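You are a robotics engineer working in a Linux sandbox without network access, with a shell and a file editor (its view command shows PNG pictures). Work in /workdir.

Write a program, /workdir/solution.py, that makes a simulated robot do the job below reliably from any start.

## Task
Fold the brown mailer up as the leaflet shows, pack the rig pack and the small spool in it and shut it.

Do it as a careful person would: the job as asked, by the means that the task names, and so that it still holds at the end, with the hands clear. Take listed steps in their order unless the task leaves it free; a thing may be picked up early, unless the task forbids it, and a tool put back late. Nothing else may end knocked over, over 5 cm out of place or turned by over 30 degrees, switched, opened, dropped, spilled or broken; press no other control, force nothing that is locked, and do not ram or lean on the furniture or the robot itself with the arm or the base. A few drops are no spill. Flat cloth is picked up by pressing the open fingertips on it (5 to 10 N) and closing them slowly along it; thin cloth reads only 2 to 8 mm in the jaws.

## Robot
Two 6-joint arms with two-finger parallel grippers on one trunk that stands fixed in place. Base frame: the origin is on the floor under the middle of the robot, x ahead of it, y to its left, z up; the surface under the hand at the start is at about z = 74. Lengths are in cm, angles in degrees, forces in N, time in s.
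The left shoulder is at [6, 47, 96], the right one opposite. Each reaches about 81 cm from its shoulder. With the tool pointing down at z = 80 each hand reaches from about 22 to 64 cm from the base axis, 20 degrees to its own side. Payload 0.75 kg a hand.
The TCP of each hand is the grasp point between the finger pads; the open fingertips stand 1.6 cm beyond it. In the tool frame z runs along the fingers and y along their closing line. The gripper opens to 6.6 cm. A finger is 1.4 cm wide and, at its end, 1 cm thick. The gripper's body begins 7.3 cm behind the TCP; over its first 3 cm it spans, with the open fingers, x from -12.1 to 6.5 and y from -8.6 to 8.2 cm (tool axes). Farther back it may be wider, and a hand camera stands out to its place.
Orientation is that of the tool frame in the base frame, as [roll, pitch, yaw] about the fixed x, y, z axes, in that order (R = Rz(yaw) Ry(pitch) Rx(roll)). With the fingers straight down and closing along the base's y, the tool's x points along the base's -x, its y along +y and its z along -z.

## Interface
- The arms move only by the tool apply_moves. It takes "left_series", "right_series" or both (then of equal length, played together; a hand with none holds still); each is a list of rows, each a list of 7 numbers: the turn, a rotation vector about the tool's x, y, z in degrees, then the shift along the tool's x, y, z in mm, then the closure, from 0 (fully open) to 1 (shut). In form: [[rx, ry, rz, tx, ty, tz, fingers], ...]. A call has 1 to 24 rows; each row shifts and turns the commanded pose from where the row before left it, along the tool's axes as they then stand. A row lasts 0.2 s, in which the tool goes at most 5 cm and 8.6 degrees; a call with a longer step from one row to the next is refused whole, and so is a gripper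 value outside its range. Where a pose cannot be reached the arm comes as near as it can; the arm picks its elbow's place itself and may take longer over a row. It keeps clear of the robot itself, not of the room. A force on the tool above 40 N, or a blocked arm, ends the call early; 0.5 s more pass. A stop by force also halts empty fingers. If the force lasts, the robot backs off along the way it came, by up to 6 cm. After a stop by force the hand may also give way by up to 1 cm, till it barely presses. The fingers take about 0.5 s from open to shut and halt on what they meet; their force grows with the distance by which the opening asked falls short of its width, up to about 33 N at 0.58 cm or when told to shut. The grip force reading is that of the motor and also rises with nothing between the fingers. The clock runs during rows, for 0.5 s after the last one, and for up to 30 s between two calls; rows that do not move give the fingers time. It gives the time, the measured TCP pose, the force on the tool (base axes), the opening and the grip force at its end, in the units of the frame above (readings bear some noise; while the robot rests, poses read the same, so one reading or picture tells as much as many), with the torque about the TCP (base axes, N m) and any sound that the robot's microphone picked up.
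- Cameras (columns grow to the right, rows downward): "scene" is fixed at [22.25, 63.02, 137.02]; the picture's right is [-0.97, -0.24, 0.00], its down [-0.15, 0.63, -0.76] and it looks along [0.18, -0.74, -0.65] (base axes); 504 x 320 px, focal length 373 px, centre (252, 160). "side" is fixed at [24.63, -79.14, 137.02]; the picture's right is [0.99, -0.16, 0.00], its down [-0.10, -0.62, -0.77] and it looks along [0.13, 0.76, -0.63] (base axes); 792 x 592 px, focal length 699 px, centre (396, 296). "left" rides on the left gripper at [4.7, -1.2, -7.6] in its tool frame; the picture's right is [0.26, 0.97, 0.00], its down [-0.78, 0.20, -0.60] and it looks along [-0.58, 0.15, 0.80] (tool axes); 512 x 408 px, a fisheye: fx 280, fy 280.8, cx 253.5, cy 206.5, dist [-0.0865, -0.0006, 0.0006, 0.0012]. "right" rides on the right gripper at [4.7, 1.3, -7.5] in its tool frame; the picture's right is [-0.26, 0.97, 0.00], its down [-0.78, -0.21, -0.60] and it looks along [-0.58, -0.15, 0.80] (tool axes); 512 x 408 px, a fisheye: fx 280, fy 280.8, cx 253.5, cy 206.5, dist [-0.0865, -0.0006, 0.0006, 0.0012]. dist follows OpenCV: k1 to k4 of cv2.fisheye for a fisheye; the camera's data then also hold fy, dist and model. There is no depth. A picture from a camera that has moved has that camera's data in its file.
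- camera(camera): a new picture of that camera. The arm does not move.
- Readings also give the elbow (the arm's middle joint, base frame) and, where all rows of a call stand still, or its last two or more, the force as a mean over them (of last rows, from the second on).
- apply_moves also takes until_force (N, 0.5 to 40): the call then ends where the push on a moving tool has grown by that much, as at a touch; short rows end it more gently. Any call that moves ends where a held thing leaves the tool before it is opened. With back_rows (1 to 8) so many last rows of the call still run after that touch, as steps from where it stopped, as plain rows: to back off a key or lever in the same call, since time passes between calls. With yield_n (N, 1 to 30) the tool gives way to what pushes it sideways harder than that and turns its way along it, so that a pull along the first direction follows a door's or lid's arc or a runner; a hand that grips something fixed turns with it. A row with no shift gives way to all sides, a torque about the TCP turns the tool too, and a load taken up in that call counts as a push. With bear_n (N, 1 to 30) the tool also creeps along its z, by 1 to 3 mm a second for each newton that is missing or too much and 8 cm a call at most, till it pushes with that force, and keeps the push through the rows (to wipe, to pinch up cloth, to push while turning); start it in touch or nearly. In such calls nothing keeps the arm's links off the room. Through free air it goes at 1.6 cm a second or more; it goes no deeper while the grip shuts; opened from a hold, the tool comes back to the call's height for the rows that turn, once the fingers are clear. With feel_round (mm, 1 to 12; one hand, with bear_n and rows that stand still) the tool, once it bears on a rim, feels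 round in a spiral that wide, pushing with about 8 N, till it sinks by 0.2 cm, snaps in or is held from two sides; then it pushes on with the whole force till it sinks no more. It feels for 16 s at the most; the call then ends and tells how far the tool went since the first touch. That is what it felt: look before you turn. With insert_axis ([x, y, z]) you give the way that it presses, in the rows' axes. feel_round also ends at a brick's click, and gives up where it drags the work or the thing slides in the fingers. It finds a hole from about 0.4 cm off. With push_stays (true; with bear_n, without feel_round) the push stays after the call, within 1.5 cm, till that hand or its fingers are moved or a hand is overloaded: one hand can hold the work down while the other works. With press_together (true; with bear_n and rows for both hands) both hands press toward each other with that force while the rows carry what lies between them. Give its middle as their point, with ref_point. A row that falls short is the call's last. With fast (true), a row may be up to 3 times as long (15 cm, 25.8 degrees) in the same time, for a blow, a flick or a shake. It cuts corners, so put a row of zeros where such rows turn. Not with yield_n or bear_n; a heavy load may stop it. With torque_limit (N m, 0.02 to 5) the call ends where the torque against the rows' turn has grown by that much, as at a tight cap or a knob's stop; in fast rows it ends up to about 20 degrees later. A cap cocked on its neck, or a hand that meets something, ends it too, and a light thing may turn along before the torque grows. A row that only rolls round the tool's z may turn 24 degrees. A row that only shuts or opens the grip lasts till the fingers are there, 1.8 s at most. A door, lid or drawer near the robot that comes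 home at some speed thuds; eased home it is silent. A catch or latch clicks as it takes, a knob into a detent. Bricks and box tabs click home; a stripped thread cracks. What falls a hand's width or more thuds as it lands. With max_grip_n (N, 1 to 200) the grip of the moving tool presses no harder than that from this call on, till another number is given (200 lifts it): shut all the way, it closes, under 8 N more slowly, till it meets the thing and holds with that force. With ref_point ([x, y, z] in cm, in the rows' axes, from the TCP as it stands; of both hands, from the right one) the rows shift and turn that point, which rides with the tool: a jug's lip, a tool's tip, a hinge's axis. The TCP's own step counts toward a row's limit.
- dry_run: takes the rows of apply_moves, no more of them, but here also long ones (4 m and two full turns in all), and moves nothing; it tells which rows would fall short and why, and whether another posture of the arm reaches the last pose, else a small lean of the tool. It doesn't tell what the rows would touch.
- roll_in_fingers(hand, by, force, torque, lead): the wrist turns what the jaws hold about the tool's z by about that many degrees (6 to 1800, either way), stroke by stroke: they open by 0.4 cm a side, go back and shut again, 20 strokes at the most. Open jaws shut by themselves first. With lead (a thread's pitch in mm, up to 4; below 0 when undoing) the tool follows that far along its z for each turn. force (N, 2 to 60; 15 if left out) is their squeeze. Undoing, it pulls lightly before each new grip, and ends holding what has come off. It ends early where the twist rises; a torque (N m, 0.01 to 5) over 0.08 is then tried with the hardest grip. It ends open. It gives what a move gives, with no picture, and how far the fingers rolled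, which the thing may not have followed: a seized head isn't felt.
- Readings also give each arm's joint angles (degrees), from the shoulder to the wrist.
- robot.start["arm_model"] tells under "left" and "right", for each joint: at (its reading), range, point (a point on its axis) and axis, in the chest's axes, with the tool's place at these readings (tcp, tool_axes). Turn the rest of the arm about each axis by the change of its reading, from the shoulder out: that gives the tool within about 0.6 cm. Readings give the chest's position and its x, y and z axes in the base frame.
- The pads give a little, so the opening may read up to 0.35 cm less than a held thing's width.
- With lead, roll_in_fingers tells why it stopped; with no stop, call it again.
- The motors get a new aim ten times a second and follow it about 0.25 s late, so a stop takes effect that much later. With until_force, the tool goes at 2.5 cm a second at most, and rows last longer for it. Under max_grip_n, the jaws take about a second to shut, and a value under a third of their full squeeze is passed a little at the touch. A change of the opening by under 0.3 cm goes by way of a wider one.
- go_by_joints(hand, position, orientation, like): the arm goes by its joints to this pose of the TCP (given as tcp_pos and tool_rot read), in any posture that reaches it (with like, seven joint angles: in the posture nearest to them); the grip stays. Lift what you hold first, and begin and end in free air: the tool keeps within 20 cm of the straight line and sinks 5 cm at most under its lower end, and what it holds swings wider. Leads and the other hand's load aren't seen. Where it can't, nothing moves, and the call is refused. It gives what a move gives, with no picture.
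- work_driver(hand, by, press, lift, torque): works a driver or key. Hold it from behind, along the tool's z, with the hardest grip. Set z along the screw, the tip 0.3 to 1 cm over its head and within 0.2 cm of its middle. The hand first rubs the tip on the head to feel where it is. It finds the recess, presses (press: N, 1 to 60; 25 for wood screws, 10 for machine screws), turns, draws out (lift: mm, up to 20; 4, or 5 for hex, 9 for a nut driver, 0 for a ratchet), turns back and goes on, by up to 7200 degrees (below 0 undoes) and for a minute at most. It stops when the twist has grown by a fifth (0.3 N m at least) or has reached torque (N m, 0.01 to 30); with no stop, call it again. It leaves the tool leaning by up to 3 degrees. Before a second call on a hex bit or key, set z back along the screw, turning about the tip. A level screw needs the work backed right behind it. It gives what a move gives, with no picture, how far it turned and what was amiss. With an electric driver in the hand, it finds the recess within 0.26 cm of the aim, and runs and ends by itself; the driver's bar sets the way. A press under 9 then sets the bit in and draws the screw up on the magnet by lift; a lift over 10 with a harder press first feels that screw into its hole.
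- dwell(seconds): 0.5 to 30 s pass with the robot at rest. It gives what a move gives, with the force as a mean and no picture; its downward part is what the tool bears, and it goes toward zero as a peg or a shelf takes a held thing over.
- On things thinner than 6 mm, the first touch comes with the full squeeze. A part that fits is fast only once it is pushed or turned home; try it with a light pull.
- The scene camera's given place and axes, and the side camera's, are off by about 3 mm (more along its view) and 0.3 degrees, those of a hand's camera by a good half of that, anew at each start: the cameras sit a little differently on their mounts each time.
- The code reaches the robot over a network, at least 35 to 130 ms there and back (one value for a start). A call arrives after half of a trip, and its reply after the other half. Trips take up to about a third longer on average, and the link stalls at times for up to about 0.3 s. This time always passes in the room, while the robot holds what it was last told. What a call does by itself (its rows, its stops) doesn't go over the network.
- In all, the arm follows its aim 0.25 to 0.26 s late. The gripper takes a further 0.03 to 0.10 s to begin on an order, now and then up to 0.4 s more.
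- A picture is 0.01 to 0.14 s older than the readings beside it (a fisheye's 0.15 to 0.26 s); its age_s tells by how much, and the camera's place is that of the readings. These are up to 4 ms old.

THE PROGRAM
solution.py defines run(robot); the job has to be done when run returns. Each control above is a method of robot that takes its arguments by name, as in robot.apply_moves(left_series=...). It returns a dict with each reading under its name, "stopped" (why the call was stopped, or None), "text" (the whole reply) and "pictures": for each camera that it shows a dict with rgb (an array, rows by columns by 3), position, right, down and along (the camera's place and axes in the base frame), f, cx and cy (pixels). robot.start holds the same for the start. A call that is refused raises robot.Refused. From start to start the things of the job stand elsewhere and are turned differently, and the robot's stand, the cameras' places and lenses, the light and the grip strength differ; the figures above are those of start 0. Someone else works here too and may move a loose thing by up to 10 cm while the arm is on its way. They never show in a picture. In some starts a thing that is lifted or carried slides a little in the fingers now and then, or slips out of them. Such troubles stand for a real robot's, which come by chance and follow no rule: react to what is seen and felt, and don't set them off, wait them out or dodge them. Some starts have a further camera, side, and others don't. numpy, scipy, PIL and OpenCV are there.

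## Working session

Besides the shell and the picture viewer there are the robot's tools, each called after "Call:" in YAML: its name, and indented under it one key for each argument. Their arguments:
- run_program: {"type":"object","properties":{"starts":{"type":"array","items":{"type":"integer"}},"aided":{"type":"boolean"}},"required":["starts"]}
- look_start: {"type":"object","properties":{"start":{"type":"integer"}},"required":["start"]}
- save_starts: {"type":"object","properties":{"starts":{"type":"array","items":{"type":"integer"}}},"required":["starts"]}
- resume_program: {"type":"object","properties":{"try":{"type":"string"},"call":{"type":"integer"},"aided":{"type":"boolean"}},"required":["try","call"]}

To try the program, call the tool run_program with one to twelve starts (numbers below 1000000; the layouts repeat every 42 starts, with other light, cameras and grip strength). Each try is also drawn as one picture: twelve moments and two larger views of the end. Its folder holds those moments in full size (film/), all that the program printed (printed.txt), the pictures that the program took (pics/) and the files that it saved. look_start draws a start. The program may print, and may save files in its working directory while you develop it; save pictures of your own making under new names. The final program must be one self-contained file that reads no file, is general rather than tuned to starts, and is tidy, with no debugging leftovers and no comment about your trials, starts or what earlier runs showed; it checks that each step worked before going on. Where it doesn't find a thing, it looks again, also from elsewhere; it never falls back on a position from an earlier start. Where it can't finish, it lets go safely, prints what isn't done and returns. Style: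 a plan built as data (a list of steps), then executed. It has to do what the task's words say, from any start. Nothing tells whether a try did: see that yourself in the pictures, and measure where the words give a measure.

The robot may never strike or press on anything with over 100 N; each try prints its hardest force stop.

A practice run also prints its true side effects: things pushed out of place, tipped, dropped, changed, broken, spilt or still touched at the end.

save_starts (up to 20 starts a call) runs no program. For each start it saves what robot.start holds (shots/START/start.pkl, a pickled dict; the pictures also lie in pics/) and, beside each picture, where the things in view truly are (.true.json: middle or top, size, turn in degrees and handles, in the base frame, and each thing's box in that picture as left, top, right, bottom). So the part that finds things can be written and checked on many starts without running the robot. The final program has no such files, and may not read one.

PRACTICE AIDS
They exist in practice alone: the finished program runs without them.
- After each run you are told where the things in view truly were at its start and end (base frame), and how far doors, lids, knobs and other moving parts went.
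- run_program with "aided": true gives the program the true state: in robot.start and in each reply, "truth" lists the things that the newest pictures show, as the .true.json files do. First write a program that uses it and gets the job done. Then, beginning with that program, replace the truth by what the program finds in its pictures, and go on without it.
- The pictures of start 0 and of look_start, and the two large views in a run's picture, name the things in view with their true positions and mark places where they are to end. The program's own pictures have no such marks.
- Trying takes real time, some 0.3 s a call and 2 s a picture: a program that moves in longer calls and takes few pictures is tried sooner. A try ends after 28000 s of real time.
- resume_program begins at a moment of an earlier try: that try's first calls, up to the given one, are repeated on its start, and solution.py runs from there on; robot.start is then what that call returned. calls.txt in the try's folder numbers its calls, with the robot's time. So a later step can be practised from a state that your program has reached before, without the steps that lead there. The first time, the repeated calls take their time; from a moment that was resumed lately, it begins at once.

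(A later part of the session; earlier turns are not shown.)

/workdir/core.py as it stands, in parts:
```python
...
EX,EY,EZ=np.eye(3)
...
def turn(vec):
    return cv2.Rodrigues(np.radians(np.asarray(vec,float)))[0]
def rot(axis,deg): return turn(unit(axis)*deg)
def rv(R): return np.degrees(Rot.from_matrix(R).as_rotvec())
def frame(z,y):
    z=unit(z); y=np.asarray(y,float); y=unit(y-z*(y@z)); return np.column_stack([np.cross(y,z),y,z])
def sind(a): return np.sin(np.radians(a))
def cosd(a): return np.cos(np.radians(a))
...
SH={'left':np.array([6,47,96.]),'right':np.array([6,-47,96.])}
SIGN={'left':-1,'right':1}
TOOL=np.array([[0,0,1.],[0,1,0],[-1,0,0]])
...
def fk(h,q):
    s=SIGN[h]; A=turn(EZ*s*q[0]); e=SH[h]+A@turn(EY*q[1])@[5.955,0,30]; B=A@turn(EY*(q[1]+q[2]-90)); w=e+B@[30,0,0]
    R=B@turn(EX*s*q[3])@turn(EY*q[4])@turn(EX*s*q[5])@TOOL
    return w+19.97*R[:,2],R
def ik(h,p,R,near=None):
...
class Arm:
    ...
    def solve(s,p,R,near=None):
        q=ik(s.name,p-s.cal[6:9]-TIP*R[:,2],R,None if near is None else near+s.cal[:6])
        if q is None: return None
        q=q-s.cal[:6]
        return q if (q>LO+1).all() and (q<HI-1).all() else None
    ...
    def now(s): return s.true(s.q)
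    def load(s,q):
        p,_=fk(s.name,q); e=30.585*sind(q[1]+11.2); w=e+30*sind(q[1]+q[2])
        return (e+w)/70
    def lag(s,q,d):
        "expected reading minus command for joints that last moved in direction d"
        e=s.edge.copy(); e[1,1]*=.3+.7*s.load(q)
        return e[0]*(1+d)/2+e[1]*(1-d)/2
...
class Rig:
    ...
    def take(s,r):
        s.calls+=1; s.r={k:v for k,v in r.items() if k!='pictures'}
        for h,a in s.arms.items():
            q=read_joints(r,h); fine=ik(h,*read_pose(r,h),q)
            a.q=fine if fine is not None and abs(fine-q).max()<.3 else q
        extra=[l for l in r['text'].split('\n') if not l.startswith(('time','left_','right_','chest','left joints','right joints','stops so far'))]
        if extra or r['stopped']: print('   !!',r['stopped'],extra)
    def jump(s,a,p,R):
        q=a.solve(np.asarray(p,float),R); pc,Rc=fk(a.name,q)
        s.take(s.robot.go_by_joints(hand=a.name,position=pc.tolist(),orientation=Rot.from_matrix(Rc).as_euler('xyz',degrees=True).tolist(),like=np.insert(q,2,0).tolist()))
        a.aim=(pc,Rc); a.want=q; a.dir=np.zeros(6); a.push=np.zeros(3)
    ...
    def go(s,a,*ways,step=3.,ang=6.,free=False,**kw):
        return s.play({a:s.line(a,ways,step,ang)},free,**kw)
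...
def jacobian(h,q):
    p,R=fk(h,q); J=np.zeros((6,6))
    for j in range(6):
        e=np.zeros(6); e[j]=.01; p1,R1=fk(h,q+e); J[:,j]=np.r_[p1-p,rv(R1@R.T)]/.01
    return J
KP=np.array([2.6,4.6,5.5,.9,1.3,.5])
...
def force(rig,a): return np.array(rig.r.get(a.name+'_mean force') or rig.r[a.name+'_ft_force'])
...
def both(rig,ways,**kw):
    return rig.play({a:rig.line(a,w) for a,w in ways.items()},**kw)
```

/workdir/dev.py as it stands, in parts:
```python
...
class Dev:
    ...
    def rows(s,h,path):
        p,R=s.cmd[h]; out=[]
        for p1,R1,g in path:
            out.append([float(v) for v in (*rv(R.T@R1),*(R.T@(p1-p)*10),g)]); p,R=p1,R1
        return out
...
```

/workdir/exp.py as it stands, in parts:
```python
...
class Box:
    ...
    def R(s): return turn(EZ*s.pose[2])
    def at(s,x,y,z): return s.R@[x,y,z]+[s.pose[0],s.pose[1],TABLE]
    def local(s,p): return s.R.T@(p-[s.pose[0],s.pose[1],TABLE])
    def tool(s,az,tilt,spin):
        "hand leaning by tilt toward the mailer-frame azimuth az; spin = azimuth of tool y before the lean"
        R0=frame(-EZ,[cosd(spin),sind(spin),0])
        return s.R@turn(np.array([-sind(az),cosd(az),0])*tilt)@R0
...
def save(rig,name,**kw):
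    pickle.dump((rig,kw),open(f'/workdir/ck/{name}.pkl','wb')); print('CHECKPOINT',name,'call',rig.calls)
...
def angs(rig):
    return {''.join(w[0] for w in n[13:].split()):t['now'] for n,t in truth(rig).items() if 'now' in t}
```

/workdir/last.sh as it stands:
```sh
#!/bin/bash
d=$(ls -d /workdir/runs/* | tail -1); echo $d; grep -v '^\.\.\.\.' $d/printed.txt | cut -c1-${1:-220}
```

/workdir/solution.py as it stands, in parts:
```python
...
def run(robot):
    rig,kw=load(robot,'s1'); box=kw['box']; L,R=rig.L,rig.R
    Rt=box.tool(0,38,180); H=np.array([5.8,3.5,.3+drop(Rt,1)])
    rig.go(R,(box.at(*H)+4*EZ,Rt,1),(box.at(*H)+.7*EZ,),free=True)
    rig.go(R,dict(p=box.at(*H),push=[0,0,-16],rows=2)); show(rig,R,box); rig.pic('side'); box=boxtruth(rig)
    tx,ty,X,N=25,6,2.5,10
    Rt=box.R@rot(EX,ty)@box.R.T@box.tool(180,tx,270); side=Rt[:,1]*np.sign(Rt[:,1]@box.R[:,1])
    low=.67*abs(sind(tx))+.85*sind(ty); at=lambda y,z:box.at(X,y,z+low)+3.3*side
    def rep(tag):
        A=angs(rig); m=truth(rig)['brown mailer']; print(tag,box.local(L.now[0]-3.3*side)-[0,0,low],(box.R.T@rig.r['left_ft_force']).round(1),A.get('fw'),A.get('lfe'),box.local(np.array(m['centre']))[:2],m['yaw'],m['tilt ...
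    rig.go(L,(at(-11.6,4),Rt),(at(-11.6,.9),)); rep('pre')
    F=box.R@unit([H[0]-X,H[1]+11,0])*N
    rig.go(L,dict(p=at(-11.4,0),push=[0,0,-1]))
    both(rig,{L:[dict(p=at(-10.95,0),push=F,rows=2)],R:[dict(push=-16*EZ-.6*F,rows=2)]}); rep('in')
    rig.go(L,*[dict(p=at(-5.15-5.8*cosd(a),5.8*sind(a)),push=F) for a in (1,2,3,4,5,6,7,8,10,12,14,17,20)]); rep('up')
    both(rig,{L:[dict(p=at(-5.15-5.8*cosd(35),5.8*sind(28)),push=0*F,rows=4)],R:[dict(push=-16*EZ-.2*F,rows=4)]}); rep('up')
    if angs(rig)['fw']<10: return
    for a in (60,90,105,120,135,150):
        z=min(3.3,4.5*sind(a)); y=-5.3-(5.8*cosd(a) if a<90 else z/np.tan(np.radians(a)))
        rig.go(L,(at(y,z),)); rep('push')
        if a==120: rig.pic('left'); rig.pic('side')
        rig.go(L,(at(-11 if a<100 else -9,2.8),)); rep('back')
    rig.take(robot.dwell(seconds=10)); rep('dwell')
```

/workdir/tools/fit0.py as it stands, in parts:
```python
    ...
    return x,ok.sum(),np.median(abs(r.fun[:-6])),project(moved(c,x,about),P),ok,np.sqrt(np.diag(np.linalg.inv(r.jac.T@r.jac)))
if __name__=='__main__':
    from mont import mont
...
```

Call:
resume_program:
  try: "014_start0"
  call: 36
  aided: true

```text
start 0: the program ran to its end; ended at 67 s after 8 calls; force stops 0; side effects: post box is still touched; picture: runs/019_start0/film.png
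truly, at the start (base frame, cm): brown mailer middle [35.6, 3.3, 74.1], turned -72.0 degrees; rig pack middle [41.0, -31.7, 75.7], turned -92.0 degrees; brown mailer inside top [36.0, 3.5, 74.3], turned -72.0 degrees; small spool middle [31.7, -31.4, 75.7], turned -92.0 degrees; brown mailer back wall middle [43.3, 5.8, 74.1], turned to -0.0 degrees (shut 90.0, open 0.0); brown mailer front wall middle [28.0, 0.9, 74.1], turned to 0.0 degrees (shut 90.0, open 0.0); brown mailer left outer wall middle [32.1, 14.5, 74.1], turned to -0.0 degrees (shut 90.0, open 0.0); blue beaded hook middle [41.2, -47.6, 75.6], turned -96.0 degrees; brown mailer left back ear middle [39.9, 16.0, 74.1], turned to 0.0 degrees (shut 90.0, open 0.0); brown mailer left front ear middle [24.8, 11.2, 74.1], turned to -0.0 degrees (shut 90.0, open 0.0); red beaded hook middle [50.9, -46.2, 75.6], turned -76.0 degrees; brown mailer left wall top middle [31.1, 17.6, 74.1], turned to -0.0 degrees (shut 90.0, open 0.0); yellow beaded hook middle [32.7, -45.8, 75.6], turned -82.0 degrees; brown mailer right outer wall middle [39.2, -7.9, 74.1], turned to -0.0 degrees (shut 90.0, open 0.0); order board middle [36.5, -31.6, 74.4], turned -92.0 degrees; brown mailer right back ear middle [46.4, -4.5, 74.1], turned to 0.0 degrees (shut 90.0, open 0.0)
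truly, at the end (base frame, cm): brown mailer middle [38.6, 9.5, 74.1], turned -84.0 degrees; rig pack middle [41.0, -31.7, 75.7], turned -92.0 degrees; brown mailer inside top [39.0, 9.6, 74.3], turned -84.0 degrees; small spool middle [31.7, -31.4, 75.7], turned -92.0 degrees; brown mailer front wall middle [30.6, 8.7, 74.2], turned to -0.0 degrees (shut 90.0, open 0.0); brown mailer right outer wall middle [39.9, -2.1, 74.2], turned to 0.2 degrees (shut 90.0, open 0.0); brown mailer right back ear middle [47.7, -0.3, 74.2], turned to 0.3 degrees (shut 90.0, open 0.0); brown mailer back wall middle [46.6, 10.4, 74.2], turned to 0.1 degrees (shut 90.0, open 0.0); brown mailer right wall top middle [40.3, -5.4, 74.2], turned to 0.0 degrees (shut 90.0, open 0.0); brown mailer right front ear middle [31.9, -2.0, 74.2], turned to 0.2 degrees (shut 90.0, open 0.0); brown mailer right inner wall middle [40.6, -8.5, 74.2], turned to 0.0 degrees (shut 90.0, open 0.0); brown mailer right lid wing middle [55.6, 1.5, 74.2], turned to 0.1 degrees (shut 90.0, open 0.0); brown mailer left front ear middle [29.6, 19.3, 74.2], turned to 0.0 degrees (shut 90.0, open 0.0); brown mailer lid middle [54.5, 11.3, 74.2], turned to -0.0 degrees (shut 90.0, open 0.0); brown mailer left outer wall middle [37.3, 21.2, 74.2], turned to 0.3 degrees (shut 90.0, open 0.0); brown mailer left back ear middle [45.3, 21.1, 74.2], turned to 0.3 degrees (shut 90.0, open 0.0)
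truly, parts that move: brown mailer back wall turns from 90 (shut) to 0 (open) degrees: -0 at the start, -0 to 0.9 on the way, 0.1 at the end; brown mailer front wall turns from 90 (shut) to 0 (open) degrees: 0 at the start, 0 to 10.1 on the way, -0 at the end; brown mailer left outer wall turns from 90 (shut) to 0 (open) degrees: -0 at the start, -0 to 0.3 on the way, 0.3 at the end; brown mailer left back ear turns from 90 (shut) to 0 (open) degrees: 0 at the start, 0 to 0.3 on the way, 0.3 at the end; brown mailer left front ear turns from 90 (shut) to 0 (open) degrees: -0 at the start, -0 to -0 on the way, 0 at the end; brown mailer left wall top turns from 90 (shut) to 0 (open) degrees: -0 at the start, -0 to -0 on the way, 0 at the end; brown mailer right outer wall turns from 90 (shut) to 0 (open) degrees: -0 at the start, -0 to 0.2 on the way, 0.2 at the end; brown mailer right back ear turns from 90 (shut) to 0 (open) degrees: 0 at the start, 0 to 0.3 on the way, 0.3 at the end
 r want [5.8  3.5  0.79] is [5.75 3.34 0.71] F [ 6. -5. 20.] {} (array([-0.3,  0.2,  0.1]), 0, 0)
pre [  2.07 -11.9    0.54] [-1.  -0.   1.7] 0.2 0.0 [0. 0.] -81.0 0
in [  2.63 -11.02   0.06] [-10.  -14.4   7.3] 0.1 0.0 [ 0.1  -0.02] -81.0 0
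up [  2.6  -10.6    1.37] [ -2.4 -11.7  -3.2] 10.1 0.0 [0.16 0.38] -82.0 1
up [ 2.35 -9.76  2.38] [-0.4 -0.1 -1.9] -0.0 0.0 [0.09 0.59] -84.0 0
```

```bash
cd /workdir && python3 - <<'EOF'
s=open('solution.py').read()
s=s.replace("H=np.array([5.8,3.5,","H=np.array([5.8,0.5,")
a=s.index("    rig.go(L,*[dict(p=at(-5.15-5.8*cosd(a)"); b=s.index("    if angs(rig)['fw']<10")
s=s[:a]+'''    def way(a):
        ft=min(a/15,1)*3
        return dict(p=at(-5.15-5.8*cosd(a),5.8*sind(a)),push=box.R@[2,N*cosd(a)+ft*sind(a),ft*cosd(a)-N*sind(a)])
    rig.go(L,*[way(a) for a in (1,2,3,4,5,6,7,8,10,12,14,17,20)]); rep('up')
    rig.go(L,*[way(a) for a in (23,26,30,34,38)]); rep('up')
    rig.go(L,*[way(a) for a in (42,46,50,55)]); rep('up')
    both(rig,{L:[dict(p=at(-11,4.5),push=0*F,rows=4)],R:[dict(push=-16*EZ-.2*F,rows=4)]}); rep('off')
    rig.go(L,(at(-11.5,2),)); rep('down'); rig.pic('side'); save(rig,'s2',box=box)
'''+s[b:]
open('solution.py','w').write(s)
EOF
```

```text
(no output)
```

Call:
resume_program:
  try: "014_start0"
  call: 36
  aided: true

```text
start 0: the program ran to its end; ended at 72 s after 12 calls; force stops 0; side effects: post box is still touched; picture: runs/020_start0/film.png
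truly, at the start (base frame, cm): brown mailer middle [35.6, 3.3, 74.1], turned -72.0 degrees; rig pack middle [41.0, -31.7, 75.7], turned -92.0 degrees; brown mailer inside top [36.0, 3.5, 74.3], turned -72.0 degrees; small spool middle [31.7, -31.4, 75.7], turned -92.0 degrees; brown mailer back wall middle [43.3, 5.8, 74.1], turned to -0.0 degrees (shut 90.0, open 0.0); brown mailer front wall middle [28.0, 0.9, 74.1], turned to 0.0 degrees (shut 90.0, open 0.0); brown mailer left outer wall middle [32.1, 14.5, 74.1], turned to -0.0 degrees (shut 90.0, open 0.0); blue beaded hook middle [41.2, -47.6, 75.6], turned -96.0 degrees; brown mailer left back ear middle [39.9, 16.0, 74.1], turned to 0.0 degrees (shut 90.0, open 0.0); brown mailer left front ear middle [24.8, 11.2, 74.1], turned to -0.0 degrees (shut 90.0, open 0.0); red beaded hook middle [50.9, -46.2, 75.6], turned -76.0 degrees; brown mailer left wall top middle [31.1, 17.6, 74.1], turned to -0.0 degrees (shut 90.0, open 0.0); yellow beaded hook middle [32.7, -45.8, 75.6], turned -82.0 degrees; brown mailer right outer wall middle [39.2, -7.9, 74.1], turned to -0.0 degrees (shut 90.0, open 0.0); order board middle [36.5, -31.6, 74.4], turned -92.0 degrees; brown mailer right back ear middle [46.4, -4.5, 74.1], turned to 0.0 degrees (shut 90.0, open 0.0)
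truly, at the end (base frame, cm): brown mailer middle [38.2, 9.4, 74.1], turned -83.0 degrees; rig pack middle [41.0, -31.7, 75.7], turned -92.0 degrees; brown mailer inside top [38.6, 9.4, 74.3], turned -83.0 degrees; small spool middle [31.7, -31.4, 75.7], turned -92.0 degrees; brown mailer front wall middle [30.3, 8.4, 74.5], turned to 6.7 degrees (shut 90.0, open 0.0); brown mailer right outer wall middle [39.7, -2.3, 74.1], turned to 0.0 degrees (shut 90.0, open 0.0); brown mailer right wall top middle [40.1, -5.5, 74.2], turned to 0.0 degrees (shut 90.0, open 0.0); brown mailer right back ear middle [47.4, -0.3, 74.2], turned to 0.3 degrees (shut 90.0, open 0.0); brown mailer right front ear middle [31.7, -2.3, 74.5], turned to 0.2 degrees (shut 90.0, open 0.0); brown mailer back wall middle [46.2, 10.4, 74.1], turned to 0.0 degrees (shut 90.0, open 0.0); brown mailer right inner wall middle [40.4, -8.6, 74.2], turned to 0.0 degrees (shut 90.0, open 0.0); brown mailer left front ear middle [29.0, 19.1, 74.5], turned to 0.0 degrees (shut 90.0, open 0.0); brown mailer right lid wing middle [55.3, 1.6, 74.2], turned to 0.1 degrees (shut 90.0, open 0.0); brown mailer left outer wall middle [36.7, 21.0, 74.2], turned to 0.2 degrees (shut 90.0, open 0.0); brown mailer lid middle [54.0, 11.3, 74.2], turned to -0.0 degrees (shut 90.0, open 0.0); brown mailer left wall top middle [36.3, 24.2, 74.2], turned to -0.0 degrees (shut 90.0, open 0.0)
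truly, parts that move: brown mailer back wall turns from 90 (shut) to 0 (open) degrees: -0 at the start, -0 to 0.1 on the way, 0 at the end; brown mailer front wall turns from 90 (shut) to 0 (open) degrees: 0 at the start, 0 to 11.6 on the way, 6.7 at the end; brown mailer left outer wall turns from 90 (shut) to 0 (open) degrees: -0 at the start, -0 to 0.2 on the way, 0.2 at the end; brown mailer left back ear turns from 90 (shut) to 0 (open) degrees: 0 at the start, 0 to 0.3 on the way, 0.3 at the end; brown mailer left front ear turns from 90 (shut) to 0 (open) degrees: -0 at the start, -0 to -0 on the way, 0 at the end; brown mailer left wall top turns from 90 (shut) to 0 (open) degrees: -0 at the start, -0 to -0 on the way, -0 at the end; brown mailer right outer wall turns from 90 (shut) to 0 (open) degrees: -0 at the start, -0 to -0 on the way, 0 at the end; brown mailer right back ear turns from 90 (shut) to 0 (open) degrees: 0 at the start, 0 to 0.3 on the way, 0.3 at the end
 r want [5.8  0.5  0.79] is [5.77 0.4  0.74] F [ 3. -1. 19.] {} (array([-0.3,  0.2,  0.1]), 0, 0)
pre [  1.94 -11.94   0.44] [-1.6 -0.4  1.8] 0.2 0.0 [0. 0.] -81.0 0
in [  2.62 -11.02   0.06] [-10.  -15.5   6.5] 0.1 0.0 [0. 0.] -81.0 0
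up [  2.53 -10.77   1.19] [ -2.1 -12.9  -3.4] 11.6 0.0 [0.13 0.18] -82.0 0
up [ 2.09 -8.48  3.28] [-0.5  0.8 -1.3] 6.7 0.0 [0.16 0.38] -83.0 0
up [ 1.98 -7.33  4.2 ] [ 0.4 -0.6 -1.7] 6.7 0.0 [0.15 0.28] -83.0 0
off [  2.33 -11.18   4.14] [ 3.5  2.3 -1.9] 6.7 0.0 [0.13 0.18] -83.0 0
down [  2.46 -11.73   1.86] [-0.1  1.   0.5] 6.7 0.0 [0.13 0.18] -83.0 0
CHECKPOINT s2 call 48
```

```bash
cd /workdir
cat > solution.py <<'EOF'
import sys; sys.path.insert(0,'/workdir')
from exp import *
def run(robot):
    rig=Rig(robot); rng=np.random.default_rng(int(robot.start['left_tcp_pos'][0]*100)); data=[]
    for k in range(14):
        qs={}
        for a,sg in((rig.L,1),(rig.R,-1)):
            while True:
                d=rng.uniform(32,56) if sg>0 else rng.uniform(45,70); az=rng.uniform(10,55) if sg>0 else rng.uniform(15,35)
                p=SH[a.name]+[d*cosd(az),-sg*d*sind(az),0]; p[2]=rng.uniform(88,92)
                laz=(180-sg*az)+rng.uniform(-70,70); Rt=turn(np.array([-sind(laz),cosd(laz),0])*rng.uniform(0,45))@frame(-EZ,rot(EZ,rng.uniform(-120,120))@EY)
                q=a.solve(p,Rt)
                if q is not None and 27<p[0]<54 and sg*p[1]>13 and 25<q[4]<115 and q[2]>15: break
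            try: rig.jump(a,p,Rt)
            except robot.Refused as e: print(e)
        for j in range(4):
            paths={}
            for a in rig.arms.values():
                d=rng.choice([-1,1],6); q0=ik(a.name,*a.aim,a.q)
                if j==1: d[1]=-last[a][1]
                if j==0: d[1]=-1
                if j>1: d[1]=-last[a][1] if j==3 else -1
                step=d*[1.5,3.5,2.5,3,3,3]; rows=[]; p,R=a.aim
                for i in (1,2,3):
                    p1,R1=fk(a.name,q0+step*i/3); rows.append([float(x) for x in(*rv(R.T@R1),*(R.T@(p1-p)*10),0)]); p,R=p1,R1
                a.aim=(p,R); paths[a]=(rows,q0+step,d,a.q.copy())
            last={a:v[2] for a,v in paths.items()}
            rig.take(robot.apply_moves(left_series=paths[rig.L][0],right_series=paths[rig.R][0]))
            if rig.r['stopped'] or 'out of reach' in rig.r['text']: break
            for a,(r,c,d,q0) in paths.items(): data.append((a.name,c,a.q.copy(),d,q0,rig.r[a.name+'_ft_force'],rig.r[a.name+'_torque']))
    pickle.dump(data,open('fr.pkl','wb')); print(len(data))
EOF
```

```text
(no output)
```

Call:
run_program:
  starts: [0,13,20]

```text
start 0: the program ran to its end; ended at 129 s after 84 calls; force stops 0; side effects: none; picture: runs/021_start0/film.png
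truly, at the start (base frame, cm): brown mailer middle [35.6, 3.3, 74.1], turned -72.0 degrees; rig pack middle [41.0, -31.7, 75.7], turned -92.0 degrees; brown mailer inside top [36.0, 3.5, 74.3], turned -72.0 degrees; small spool middle [31.7, -31.4, 75.7], turned -92.0 degrees; brown mailer back wall middle [43.3, 5.8, 74.1], turned to -0.0 degrees (shut 90.0, open 0.0); brown mailer front wall middle [28.0, 0.9, 74.1], turned to 0.0 degrees (shut 90.0, open 0.0); brown mailer left outer wall middle [32.1, 14.5, 74.1], turned to -0.0 degrees (shut 90.0, open 0.0); blue beaded hook middle [41.2, -47.6, 75.6], turned -96.0 degrees; brown mailer left back ear middle [39.9, 16.0, 74.1], turned to 0.0 degrees (shut 90.0, open 0.0); brown mailer left front ear middle [24.8, 11.2, 74.1], turned to -0.0 degrees (shut 90.0, open 0.0); red beaded hook middle [50.9, -46.2, 75.6], turned -76.0 degrees; brown mailer left wall top middle [31.1, 17.6, 74.1], turned to -0.0 degrees (shut 90.0, open 0.0); yellow beaded hook middle [32.7, -45.8, 75.6], turned -82.0 degrees; brown mailer right outer wall middle [39.2, -7.9, 74.1], turned to -0.0 degrees (shut 90.0, open 0.0); order board middle [36.5, -31.6, 74.4], turned -92.0 degrees; brown mailer right back ear middle [46.4, -4.5, 74.1], turned to 0.0 degrees (shut 90.0, open 0.0)
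truly, at the end (base frame, cm): brown mailer middle [35.6, 3.3, 74.1], turned -72.0 degrees; rig pack middle [41.0, -31.7, 75.7], turned -92.0 degrees; brown mailer inside top [36.0, 3.5, 74.3], turned -72.0 degrees; small spool middle [31.7, -31.4, 75.7], turned -92.0 degrees; order board middle [36.5, -31.6, 74.4], turned -92.0 degrees; red beaded hook middle [50.9, -46.2, 75.6], turned -76.0 degrees; blue beaded hook middle [41.2, -47.6, 75.6], turned -96.0 degrees; brown mailer right inner wall middle [41.1, -14.0, 74.1], turned to -0.0 degrees (shut 90.0, open 0.0); yellow beaded hook middle [32.7, -45.8, 75.6], turned -82.0 degrees; brown mailer left lid wing middle [47.9, 17.5, 74.1], turned to 0.0 degrees (shut 90.0, open 0.0); brown mailer left back ear middle [39.9, 16.0, 74.1], turned to 0.0 degrees (shut 90.0, open 0.0); brown mailer right wall top middle [40.1, -11.0, 74.1], turned to -0.0 degrees (shut 90.0, open 0.0); brown mailer left inner wall middle [30.1, 20.6, 74.1], turned to -0.0 degrees (shut 90.0, open 0.0); brown mailer left wall top middle [31.1, 17.6, 74.1], turned to -0.0 degrees (shut 90.0, open 0.0); brown mailer right outer wall middle [39.2, -7.9, 74.1], turned to -0.0 degrees (shut 90.0, open 0.0); brown mailer left outer wall middle [32.1, 14.5, 74.1], turned to -0.0 degrees (shut 90.0, open 0.0)
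truly, parts that move: brown mailer back wall turns from 90 (shut) to 0 (open) degrees: -0 at the start, -0 to -0 on the way, -0 at the end; brown mailer front wall turns from 90 (shut) to 0 (open) degrees: 0 at the start, 0 to 0 on the way, 0 at the end; brown mailer left outer wall turns from 90 (shut) to 0 (open) degrees: -0 at the start, -0 to -0 on the way, -0 at the end; brown mailer left back ear turns from 90 (shut) to 0 (open) degrees: 0 at the start, 0 to 0 on the way, 0 at the end; brown mailer left front ear turns from 90 (shut) to 0 (open) degrees: -0 at the start, -0 to -0 on the way, -0 at the end; brown mailer left wall top turns from 90 (shut) to 0 (open) degrees: -0 at the start, -0 to -0 on the way, -0 at the end; brown mailer right outer wall turns from 90 (shut) to 0 (open) degrees: -0 at the start, -0 to -0 on the way, -0 at the end; brown mailer right back ear turns from 90 (shut) to 0 (open) degrees: 0 at the start, 0 to 0 on the way, 0 at the end
112

start 13: the program ran to its end; ended at 129 s after 84 calls; force stops 0; side effects: none; picture: runs/021_start13/film.png
truly, at the start (base frame, cm): brown mailer middle [37.4, 14.4, 74.1], turned -76.0 degrees; rig pack middle [43.8, -16.5, 75.7], turned -98.0 degrees; brown mailer inside top [37.7, 14.5, 74.3], turned -76.0 degrees; small spool middle [34.6, -15.1, 75.7], turned -98.0 degrees; order board middle [39.3, -15.8, 74.4], turned -98.0 degrees; brown mailer right inner wall middle [41.8, -3.2, 74.1], turned to -0.0 degrees (shut 90.0, open 0.0); brown mailer right wall top middle [41.0, -0.2, 74.1], turned to -0.0 degrees (shut 90.0, open 0.0); brown mailer right front ear middle [32.3, 2.0, 74.1], turned to -0.0 degrees (shut 90.0, open 0.0); brown mailer right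 outer wall middle [40.2, 3.0, 74.1], turned to -0.0 degrees (shut 90.0, open 0.0); brown mailer right back ear middle [47.7, 5.9, 74.1], turned to 0.0 degrees (shut 90.0, open 0.0); brown mailer front wall middle [29.6, 12.4, 74.1], turned to 0.0 degrees (shut 90.0, open 0.0); brown mailer left front ear middle [27.1, 22.8, 74.1], turned to -0.0 degrees (shut 90.0, open 0.0); brown mailer left outer wall middle [34.5, 25.8, 74.1], turned to -0.0 degrees (shut 90.0, open 0.0); brown mailer back wall middle [45.2, 16.3, 74.1], turned to -0.0 degrees (shut 90.0, open 0.0); yellow beaded hook middle [27.7, -35.8, 75.6], turned -82.0 degrees; brown mailer left wall top middle [33.7, 28.9, 74.1], turned to -0.0 degrees (shut 90.0, open 0.0)
truly, at the end (base frame, cm): brown mailer middle [37.4, 14.4, 74.1], turned -76.0 degrees; rig pack middle [43.8, -16.5, 75.7], turned -98.0 degrees; brown mailer inside top [37.7, 14.5, 74.3], turned -76.0 degrees; small spool middle [34.6, -15.1, 75.7], turned -98.0 degrees; brown mailer left inner wall middle [32.9, 31.9, 74.1], turned to -0.0 degrees (shut 90.0, open 0.0); brown mailer left wall top middle [33.7, 28.9, 74.1], turned to -0.0 degrees (shut 90.0, open 0.0); brown mailer left back ear middle [42.4, 26.7, 74.1], turned to 0.0 degrees (shut 90.0, open 0.0); brown mailer left outer wall middle [34.5, 25.8, 74.1], turned to -0.0 degrees (shut 90.0, open 0.0); red beaded hook middle [45.9, -36.2, 75.6], turned -76.0 degrees; brown mailer left lid wing middle [50.4, 27.8, 74.1], turned to 0.0 degrees (shut 90.0, open 0.0); order board middle [39.3, -15.8, 74.4], turned -98.0 degrees; brown mailer left front ear middle [27.1, 22.8, 74.1], turned to -0.0 degrees (shut 90.0, open 0.0); blue beaded hook middle [36.2, -37.6, 75.6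], turned -96.0 degrees; brown mailer back wall middle [45.2, 16.3, 74.1], turned to -0.0 degrees (shut 90.0, open 0.0); red rig braid middle [45.8, -46.9, 75.0]; brown mailer lid middle [52.8, 18.3, 74.1], turned to -0.0 degrees (shut 90.0, open 0.0)
truly, parts that move: brown mailer right inner wall turns from 90 (shut) to 0 (open) degrees: -0 at the start, -0 to -0 on the way, -0 at the end; brown mailer right wall top turns from 90 (shut) to 0 (open) degrees: -0 at the start, -0 to -0 on the way, -0 at the end; brown mailer right front ear turns from 90 (shut) to 0 (open) degrees: -0 at the start, -0 to -0 on the way, -0 at the end; brown mailer right outer wall turns from 90 (shut) to 0 (open) degrees: -0 at the start, -0 to -0 on the way, -0 at the end; brown mailer right back ear turns from 90 (shut) to 0 (open) degrees: 0 at the start, 0 to 0 on the way, 0 at the end; brown mailer front wall turns from 90 (shut) to 0 (open) degrees: 0 at the start, 0 to 0 on the way, 0 at the end; brown mailer left front ear turns from 90 (shut) to 0 (open) degrees: -0 at the start, -0 to -0 on the way, -0 at the end; brown mailer left outer wall turns from 90 (shut) to 0 (open) degrees: -0 at the start, -0 to -0 on the way, -0 at the end
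112

start 20: the program ran to its end; ended at 130 s after 84 calls; force stops 0; side effects: none; picture: runs/021_start20/film.png
truly, at the start (base frame, cm): brown mailer middle [34.5, 9.6, 74.1], turned -86.0 degrees; rig pack middle [45.9, -23.6, 75.7], turned 32.0 degrees; brown mailer inside top [34.9, 9.6, 74.3], turned -86.0 degrees; small spool middle [50.8, -31.5, 75.7], turned 32.0 degrees; brown mailer right inner wall middle [35.9, -8.5, 74.1], turned to -0.0 degrees (shut 90.0, open 0.0); brown mailer back wall middle [42.6, 10.2, 74.1], turned to -0.0 degrees (shut 90.0, open 0.0); brown mailer right outer wall middle [35.4, -2.2, 74.1], turned to -0.0 degrees (shut 90.0, open 0.0); brown mailer front wall middle [26.5, 8.9, 74.1], turned to 0.0 degrees (shut 90.0, open 0.0); brown mailer right wall top middle [35.7, -5.4, 74.1], turned to -0.0 degrees (shut 90.0, open 0.0); brown mailer right back ear middle [43.2, -0.5, 74.1], turned to 0.0 degrees (shut 90.0, open 0.0); brown mailer right front ear middle [27.5, -1.8, 74.1], turned to -0.0 degrees (shut 90.0, open 0.0); order board middle [48.3, -27.4, 74.4], turned 32.0 degrees; brown mailer left outer wall middle [33.6, 21.3, 74.1], turned to -0.0 degrees (shut 90.0, open 0.0); brown mailer left back ear middle [41.6, 20.9, 74.1], turned to 0.0 degrees (shut 90.0, open 0.0); brown mailer lid middle [50.4, 10.8, 74.1], turned to -0.0 degrees (shut 90.0, open 0.0); brown mailer left front ear middle [25.8, 19.7, 74.1], turned to -0.0 degrees (shut 90.0, open 0.0)
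truly, at the end (base frame, cm): brown mailer middle [34.5, 9.6, 74.1], turned -86.0 degrees; rig pack middle [45.9, -23.6, 75.7], turned 32.0 degrees; brown mailer inside top [34.9, 9.6, 74.3], turned -86.0 degrees; small spool middle [50.8, -31.5, 75.7], turned 32.0 degrees; brown mailer left lid wing middle [49.7, 20.6, 74.1], turned to 0.0 degrees (shut 90.0, open 0.0); brown mailer left back ear middle [41.6, 20.9, 74.1], turned to 0.0 degrees (shut 90.0, open 0.0); brown mailer lid middle [50.4, 10.8, 74.1], turned to -0.0 degrees (shut 90.0, open 0.0); brown mailer back wall middle [42.6, 10.2, 74.1], turned to -0.0 degrees (shut 90.0, open 0.0); brown mailer tuck flap middle [57.9, 11.4, 74.1], turned to -0.0 degrees (shut 90.0, open 0.0); brown mailer left outer wall middle [33.6, 21.3, 74.1], turned to -0.0 degrees (shut 90.0, open 0.0); order board middle [48.3, -27.4, 74.4], turned 32.0 degrees; brown mailer left wall top middle [33.4, 24.5, 74.1], turned to -0.0 degrees (shut 90.0, open 0.0); brown mailer left inner wall middle [33.1, 27.6, 74.1], turned to -0.0 degrees (shut 90.0, open 0.0); brown mailer right lid wing middle [51.2, 1.0, 74.1], turned to 0.0 degrees (shut 90.0, open 0.0); brown mailer right inner wall middle [35.9, -8.5, 74.1], turned to -0.0 degrees (shut 90.0, open 0.0); brown mailer right back ear middle [43.2, -0.5, 74.1], turned to 0.0 degrees (shut 90.0, open 0.0)
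truly, parts that move: brown mailer right inner wall turns from 90 (shut) to 0 (open) degrees: -0 at the start, -0 to -0 on the way, -0 at the end; brown mailer back wall turns from 90 (shut) to 0 (open) degrees: -0 at the start, -0 to -0 on the way, -0 at the end; brown mailer right outer wall turns from 90 (shut) to 0 (open) degrees: -0 at the start, -0 to -0 on the way, -0 at the end; brown mailer front wall turns from 90 (shut) to 0 (open) degrees: 0 at the start, 0 to 0 on the way, 0 at the end; brown mailer right wall top turns from 90 (shut) to 0 (open) degrees: -0 at the start, -0 to -0 on the way, -0 at the end; brown mailer right back ear turns from 90 (shut) to 0 (open) degrees: 0 at the start, 0 to 0 on the way, 0 at the end; brown mailer right front ear turns from 90 (shut) to 0 (open) degrees: -0 at the start, -0 to -0 on the way, -0 at the end; brown mailer left outer wall turns from 90 (shut) to 0 (open) degrees: -0 at the start, -0 to -0 on the way, -0 at the end
112
```

```bash
cd /workdir && cat > tools/fr.py <<'EOF'
import sys; sys.path.insert(0,'/workdir')
from core import *
def grav(h,q):
    "torque (Nm) that gravity puts on each joint, in the joint's + direction"
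    s=SIGN[h]; A=turn(EZ*s*q[0]); e=A@turn(EY*q[1])@[5.955,0,30]; B=A@turn(EY*(q[1]+q[2]-90)); w=e+B@[30,0,0]; C=B@turn(EX*s*q[3]); R=C@turn(EY*q[4])@turn(EX*s*q[5])@TOOL
    ax=[EZ*s,A[:,1],A[:,1],s*B[:,0],C[:,1],s*R[:,2]]; at=[0*e,0*e,e,w,w,w]
    ms=[(1,.79,.69*e),(2,.74,e+(w-e)*.62),(5,.75,w+R@[-.5,0,8.5])]
    return np.array([sum(np.cross(c-at[j],[0,0,-m*.0981])@ax[j] for k,m,c in ms if k>=j) for j in range(6)])
if __name__=='__main__':
  for st in (0,13,20):
    D=pickle.load(open(f'/workdir/runs/021_start{st}/fr.pkl','rb'))
    for h in SH:
        d=[x for x in D if x[0]==h]; c=np.array([x[1] for x in d]); q=np.array([x[2] for x in d]); dr=np.array([x[3] for x in d]); q0=np.array([x[4] for x in d])
        G=np.array([grav(h,x) for x in q]); o=f'{st} {h[0]} '
        for j in range(6):
            ok=(q[:,j]-q0[:,j])*dr[:,j]>.3; g=G[ok,j]; s=dr[ok,j]; y=(q-c)[ok,j]
            A=np.c_[g,-s,-s*abs(g),np.ones(len(g))]
            x=np.linalg.solve(A.T@A+np.eye(4)*.01,A.T@y); o+=f'| {x} {np.std(y-A@x):.2f} '
        print(o.replace('  ',' '))
        # stiffness from force readings
        T=np.array([jacobian(h,x[2])[:3].T@x[5]*1.8/np.pi+jacobian(h,x[2])[3:].T@x[6] for x in d])
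        print('    KP',np.array([np.linalg.lstsq(np.c_[(q-c)[:,j],G[:,j],np.ones(len(q))],T[:,j],rcond=None)[0] for j in range(6)]).T[:2].ravel(),'g',abs(G).min(0)[1:3],abs(G).max(0))
EOF
python3 tools/fr.py
```

```text
0 l | [ 0.  0.16 0.  -0.01] 0.12 | [0.18 0.42 0.09 0.1 ] 0.14 | [ 0.02 0.67 -0.06 0.29] 0.19 | [ 0.62 0.21 0.14 -0.02] 0.24 | [ 0.33 0.38 -0.71 0.01] 0.19 | [-0.31 0.2  1.42 -0.01] 0.30 
    KP [ 0.3   0.33  1.31  0.11  0.05 -0.01  0.    0.01  0.17  0.08  0.47  0.39] g [2.79 2.51] [0.   7.85 3.74 0.39 0.26 0.02]
0 r | [ 0.  0.18 0.  -0.02] 0.09 | [0.14 0.47 0.09 0.25] 0.14 | [ 0.26 -0.26 0.19 -0.49] 0.22 | [ 0.77 0.18 -0.01 -0.04] 0.18 | [-0.03 0.34 -0.4  0.02] 0.20 | [ 0.82 0.18 -0.58 -0.02] 0.22 
    KP [ 0.42  0.3   1.37  0.12  0.26  0.02  0.    0.02 -0.12  0.07  0.36 -0.26] g [5.04 2.94] [0.   7.53 3.7  0.34 0.28 0.02]
13 l | [ 0.  0.15 0.  -0.03] 0.13 | [0.19 0.68 0.07 0.05] 0.11 | [ 0.04 0.67 -0.08 0.21] 0.15 | [ 0.86 0.23 -0.04 -0.01] 0.28 | [-0.1  0.2  0.52 0.04] 0.17 | [ 1.85 0.17 -2.  -0.05] 0.37 
    KP [ 0.27  0.24  1.79  0.1   0.33  0.    0.   -0.05 -0.43  0.02  0.04  0.69] g [3.19 2.66] [0.   6.34 3.56 0.35 0.38 0.02]
13 r | [ 0.  0.13 0.  -0.01] 0.09 | [0.14 0.73 0.06 0.37] 0.14 | [ 0.16 0.04 0.13 -0.14] 0.22 | [ 1.2  0.24 -0.32 -0.05] 0.16 | [ 0.84 0.2  0.33 -0.08] 0.18 | [2.  0.24 0.29 0. ] 0.22 
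    KP [ 0.5   0.23  1.47  0.02  0.24  0.01  0.   -0.08 -0.18  0.08  0.86  0.5 ] g [5.31 2.95] [0.   8.11 3.77 0.33 0.38 0.02]
20 l | [0.  0.22 0.  0.01] 0.12 | [0.16 0.54 0.08 0.22] 0.17 | [ 0.16 0.15 0.07 -0.27] 0.23 | [ 0.85 0.27 -0.13 -0.02] 0.19 | [0.63 0.17 0.07 0.05] 0.21 | [-0.31 0.26 -0.64 0.07] 0.28 
    KP [ 0.15  0.29  1.34 -0.03  0.42  0.01  0.   -0.06 -0.28  0.2  -0.43  0.09] g [2.25 2.58] [0.   8.07 3.61 0.36 0.22 0.02]
20 r | [ 0.  0.16 0.  -0.01] 0.13 | [ 0.25 0.61 0.07 -0.42] 0.18 | [-0.16 0.56 0.01 0.92] 0.27 | [ 0.43 0.16 0.18 -0.07] 0.26 | [0.66 0.22 0.25 0.02] 0.21 | [2.82 0.17 2.42 0.04] 0.33 
    KP [ 0.26  0.23  1.29  0.01  0.23 -0.    0.    0.13  0.44  0.19  0.65  0.12] g [5.72 2.91] [0.   8.18 3.73 0.33 0.36 0.03]
```

```bash
cd /workdir
cat > solution.py <<'EOF'
import sys; sys.path.insert(0,'/workdir')
from exp import *
def run(robot):
    rig,kw=load(robot,'s1'); box=kw['box']; L,R=rig.L,rig.R
    Rt=box.tool(0,0,180); data=[]
    rig.go(L,(box.at(-1,0,4),Rt,1),(box.at(-1,0,1.6),))
    def to(d):
        p,Rr=L.aim; rig.take(robot.apply_moves(left_series=[[0,0,0,*map(float,Rr.T@(box.R@d)*10),1],[0,0,0,0,0,0,1],[0,0,0,0,0,0,1]])); L.aim=(p+box.R@d,Rr)
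        c=ik('left',*L.aim,L.q); J=jacobian('left',L.q); F=force(rig,L); T=J[:3].T@F*1.8/np.pi+J[3:].T@rig.r['left_torque']
        print((L.q-c),T,box.local(L.now[0]),(box.R.T@F).round(0)); data.append((L.q,c,T,F))
        return F
    for i in range(9):
        if to([0,0,-.3])[2]>24: break
    for i in range(9): to([0,0,.3])
    print(rig.r['text'])
EOF
```

```text
(no output)
```

Call:
resume_program:
  try: "014_start0"
  call: 36

```text
start 0: the program ran to its end; ended at 78 s after 19 calls; force stops 0; side effects: post box is still touched; picture: runs/022_start0/film.png
truly, at the start (base frame, cm): brown mailer middle [35.6, 3.3, 74.1], turned -72.0 degrees; rig pack middle [41.0, -31.7, 75.7], turned -92.0 degrees; brown mailer inside top [36.0, 3.5, 74.3], turned -72.0 degrees; small spool middle [31.7, -31.4, 75.7], turned -92.0 degrees; brown mailer back wall middle [43.3, 5.8, 74.1], turned to -0.0 degrees (shut 90.0, open 0.0); brown mailer front wall middle [28.0, 0.9, 74.1], turned to 0.0 degrees (shut 90.0, open 0.0); brown mailer left outer wall middle [32.1, 14.5, 74.1], turned to -0.0 degrees (shut 90.0, open 0.0); blue beaded hook middle [41.2, -47.6, 75.6], turned -96.0 degrees; brown mailer left back ear middle [39.9, 16.0, 74.1], turned to 0.0 degrees (shut 90.0, open 0.0); brown mailer left front ear middle [24.8, 11.2, 74.1], turned to -0.0 degrees (shut 90.0, open 0.0); red beaded hook middle [50.9, -46.2, 75.6], turned -76.0 degrees; brown mailer left wall top middle [31.1, 17.6, 74.1], turned to -0.0 degrees (shut 90.0, open 0.0); yellow beaded hook middle [32.7, -45.8, 75.6], turned -82.0 degrees; brown mailer right outer wall middle [39.2, -7.9, 74.1], turned to -0.0 degrees (shut 90.0, open 0.0); order board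 middle [36.5, -31.6, 74.4], turned -92.0 degrees; brown mailer right back ear middle [46.4, -4.5, 74.1], turned to 0.0 degrees (shut 90.0, open 0.0)
truly, at the end (base frame, cm): brown mailer middle [38.1, 9.3, 74.1], turned -81.0 degrees; rig pack middle [41.0, -31.7, 75.7], turned -92.0 degrees; brown mailer inside top [38.5, 9.4, 74.3], turned -81.0 degrees; small spool middle [31.7, -31.4, 75.7], turned -92.0 degrees; brown mailer front wall middle [30.2, 8.1, 74.2], turned to 0.2 degrees (shut 90.0, open 0.0); brown mailer back wall middle [46.1, 10.5, 74.1], turned to -0.0 degrees (shut 90.0, open 0.0); brown mailer left outer wall middle [36.3, 20.9, 74.2], turned to 0.1 degrees (shut 90.0, open 0.0); brown mailer left front ear middle [28.7, 18.7, 74.2], turned to 0.0 degrees (shut 90.0, open 0.0); brown mailer left back ear middle [44.3, 21.1, 74.2], turned to 0.2 degrees (shut 90.0, open 0.0); brown mailer right outer wall middle [39.9, -2.3, 74.2], turned to 0.0 degrees (shut 90.0, open 0.0); brown mailer left wall top middle [35.8, 24.1, 74.2], turned to 0.0 degrees (shut 90.0, open 0.0); brown mailer right front ear middle [31.9, -2.5, 74.2], turned to 0.2 degrees (shut 90.0, open 0.0); brown mailer right back ear middle [47.6, -0.1, 74.2], turned to 0.3 degrees (shut 90.0, open 0.0); brown mailer right wall top middle [40.4, -5.5, 74.2], turned to 0.0 degrees (shut 90.0, open 0.0); brown mailer lid middle [53.9, 11.7, 74.2], turned to 0.0 degrees (shut 90.0, open 0.0); brown mailer left inner wall middle [35.4, 27.2, 74.2], turned to 0.0 degrees (shut 90.0, open 0.0)
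truly, parts that move: brown mailer back wall turns from 90 (shut) to 0 (open) degrees: -0 at the start, -0 to -0 on the way, -0 at the end; brown mailer front wall turns from 90 (shut) to 0 (open) degrees: 0 at the start, 0 to 0.2 on the way, 0.2 at the end; brown mailer left outer wall turns from 90 (shut) to 0 (open) degrees: -0 at the start, -0 to 0.1 on the way, 0.1 at the end; brown mailer left back ear turns from 90 (shut) to 0 (open) degrees: 0 at the start, 0 to 0.2 on the way, 0.2 at the end; brown mailer left front ear turns from 90 (shut) to 0 (open) degrees: -0 at the start, -0 to -0 on the way, 0 at the end; brown mailer left wall top turns from 90 (shut) to 0 (open) degrees: -0 at the start, -0 to -0 on the way, 0 at the end; brown mailer right outer wall turns from 90 (shut) to 0 (open) degrees: -0 at the start, -0 to -0 on the way, 0 at the end; brown mailer right back ear turns from 90 (shut) to 0 (open) degrees: 0 at the start, 0 to 0.3 on the way, 0.3 at the end
2  0.35  0.05] [-1.25 -0.16  0.36] [-1. -0.  4.]
[-0.13 -0.2   0.25  0.04  0.33  0.18] [-0.22 -3.21 -0.3   0.01  0.98  0.05] [-1.24 -0.14  0.35] [-4. -2.  9.]
[-0.15 -0.54  0.21  0.11  0.62  0.02] [-0.07 -4.77 -0.4   0.01  1.53  0.05] [-1.2  -0.12  0.35] [-6. -3. 13.]
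[-0.15 -0.89  0.24  0.04  0.67  0.08] [-0.2  -6.5  -0.84  0.02  1.83  0.04] [-1.13 -0.06  0.34] [-7. -4. 17.]
[-0.16 -1.23  0.24  0.1   0.93  0.03] [-0.51 -7.34 -0.64 -0.13  2.29  0.02] [-1.09 -0.04  0.33] [-9. -4. 20.]
[-0.18 -1.59  0.24  0.1   0.92  0.02] [-0.18 -8.61 -1.19  0.07  2.35  0.06] [-0.98  0.05  0.33] [-9. -5. 23.]
[-0.16 -1.94  0.23  0.03  1.    0.09] [-0.06 -9.32 -1.18  0.01  2.6   0.02] [-0.88  0.11  0.33] [-10.  -6.  24.]
[-0.16 -1.53  0.12  0.03  0.71  0.08] [-0.03 -8.79 -1.12  0.06  2.35  0.02] [-0.86  0.13  0.33] [-9. -6. 23.]
[-0.16 -1.16  0.09  0.03  0.37  0.07] [-0.26 -8.08 -1.31 -0.05  1.95  0.01] [-0.86  0.13  0.33] [-8. -4. 21.]
[-0.16 -0.81  0.07  0.04  0.03  0.06] [-0.28 -7.18 -1.88 -0.06  1.18  0.  ] [-0.86  0.13  0.34] [-5. -3. 17.]
[-0.15 -0.48  0.08  0.04 -0.31  0.06] [-0.26 -5.82 -2.28 -0.08  0.36 -0.01] [-0.86  0.12  0.35] [-2. -1. 13.]
[-0.14 -0.13  0.1   0.05 -0.67  0.07] [-0.38 -4.49 -2.58 -0.05 -0.33  0.05] [-0.86  0.11  0.35] [1. 1. 9.]
[-0.14  0.24  0.04  0.08 -0.48 -0.06] [ 0.   -2.57 -1.77  0.05 -0.43  0.01] [-1.    0.01  0.36] [1. 1. 4.]
[-0.11  0.53  0.16  0.02 -0.45  0.  ] [-0.2  -1.39 -0.78 -0.05 -0.15  0.01] [-1.17 -0.1   0.36] [-0.  0.  3.]
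[-0.1   0.89  0.15 -0.02 -0.58  0.03] [-0.04 -1.25 -1.08  0.01 -0.41  0.03] [-1.23 -0.14  0.36] [1. 1. 2.]
[-0.11  1.2   0.22  0.05 -0.68 -0.03] [-0.15 -1.83 -2.04 -0.04 -0.89 -0.  ] [-1.33 -0.22  0.37] [3. 2. 2.]
time: 78.3
left_tcp_pos: [37.58, 10.54, 75.98]
left_tool_rot: [179.4, -1.4, -172.2]
left_ft_force: [2.7, -3.2, 0.1]
left_mean force: [2.71, -2.67, 1.93]
left_torque: [-0.1, -0.1, 0.0]
left_grip_width: 0.0
left_finger_force: 25.5
left_joint angles: [48.7, 42.7, 0.0, 84.2, 1.1, 54.3, 55.9]
left_elbow: [22.46, 28.18, 114.12]
right_tcp_pos: [34.13, -22.06, 95.71]
right_tool_rot: [-176.4, 0.0, 177.4]
right_ft_force: [0.4, 0.9, -0.5]
right_mean force: [0.38, 0.53, -0.12]
right_torque: [-0.02, 0.0, 0.0]
right_grip_width: 6.59
right_finger_force: 0.1
right_joint angles: [42.8, 7.8, 0.0, 100.3, -2.5, 74.6, 46.2]
right_elbow: [13.13, -40.1, 124.93]
left joints allow a turn about the tool's z of: [230.0, -120.0]
chest position: [0.0, 0.01, 96.01]
chest axes: [[1.0, 0.0, 0.0], [0.0, 1.0, 0.0], [0.0, 0.0, 1.0]]
```

```bash
cd /workdir && ./last.sh | head -12
```

```text
/workdir/runs/022_start0
[-0.22  0.33  0.28  0.18 -0.05  0.  ] [-0.12 -0.36 -0.04  0.01  0.14  0.02] [-1.33 -0.15  0.78] [-0. -0.  1.]
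[-0.19  0.39  0.25  0.12  0.02  0.07] [-0.15 -0.05  0.33 -0.04  0.3   0.01] [-1.34 -0.17  0.45] [-1. -0.  1.]
[-0.16  0.15  0.24  0.15  0.05  0.08] [-0.18 -1.81 -0.51  0.02  0.35  0.05] [-1.25 -0.16  0.36] [-1. -0.  4.]
[-0.13 -0.2   0.25  0.04  0.33  0.18] [-0.22 -3.21 -0.3   0.01  0.98  0.05] [-1.24 -0.14  0.35] [-4. -2.  9.]
[-0.15 -0.54  0.21  0.11  0.62  0.02] [-0.07 -4.77 -0.4   0.01  1.53  0.05] [-1.2  -0.12  0.35] [-6. -3. 13.]
[-0.15 -0.89  0.24  0.04  0.67  0.08] [-0.2  -6.5  -0.84  0.02  1.83  0.04] [-1.13 -0.06  0.34] [-7. -4. 17.]
[-0.16 -1.23  0.24  0.1   0.93  0.03] [-0.51 -7.34 -0.64 -0.13  2.29  0.02] [-1.09 -0.04  0.33] [-9. -4. 20.]
[-0.18 -1.59  0.24  0.1   0.92  0.02] [-0.18 -8.61 -1.19  0.07  2.35  0.06] [-0.98  0.05  0.33] [-9. -5. 23.]
[-0.16 -1.94  0.23  0.03  1.    0.09] [-0.06 -9.32 -1.18  0.01  2.6   0.02] [-0.88  0.11  0.33] [-10.  -6.  24.]
[-0.16 -1.53  0.12  0.03  0.71  0.08] [-0.03 -8.79 -1.12  0.06  2.35  0.02] [-0.86  0.13  0.33] [-9. -6. 23.]
[-0.16 -1.16  0.09  0.03  0.37  0.07] [-0.26 -8.08 -1.31 -0.05  1.95  0.01] [-0.86  0.13  0.33] [-8. -4. 21.]
```

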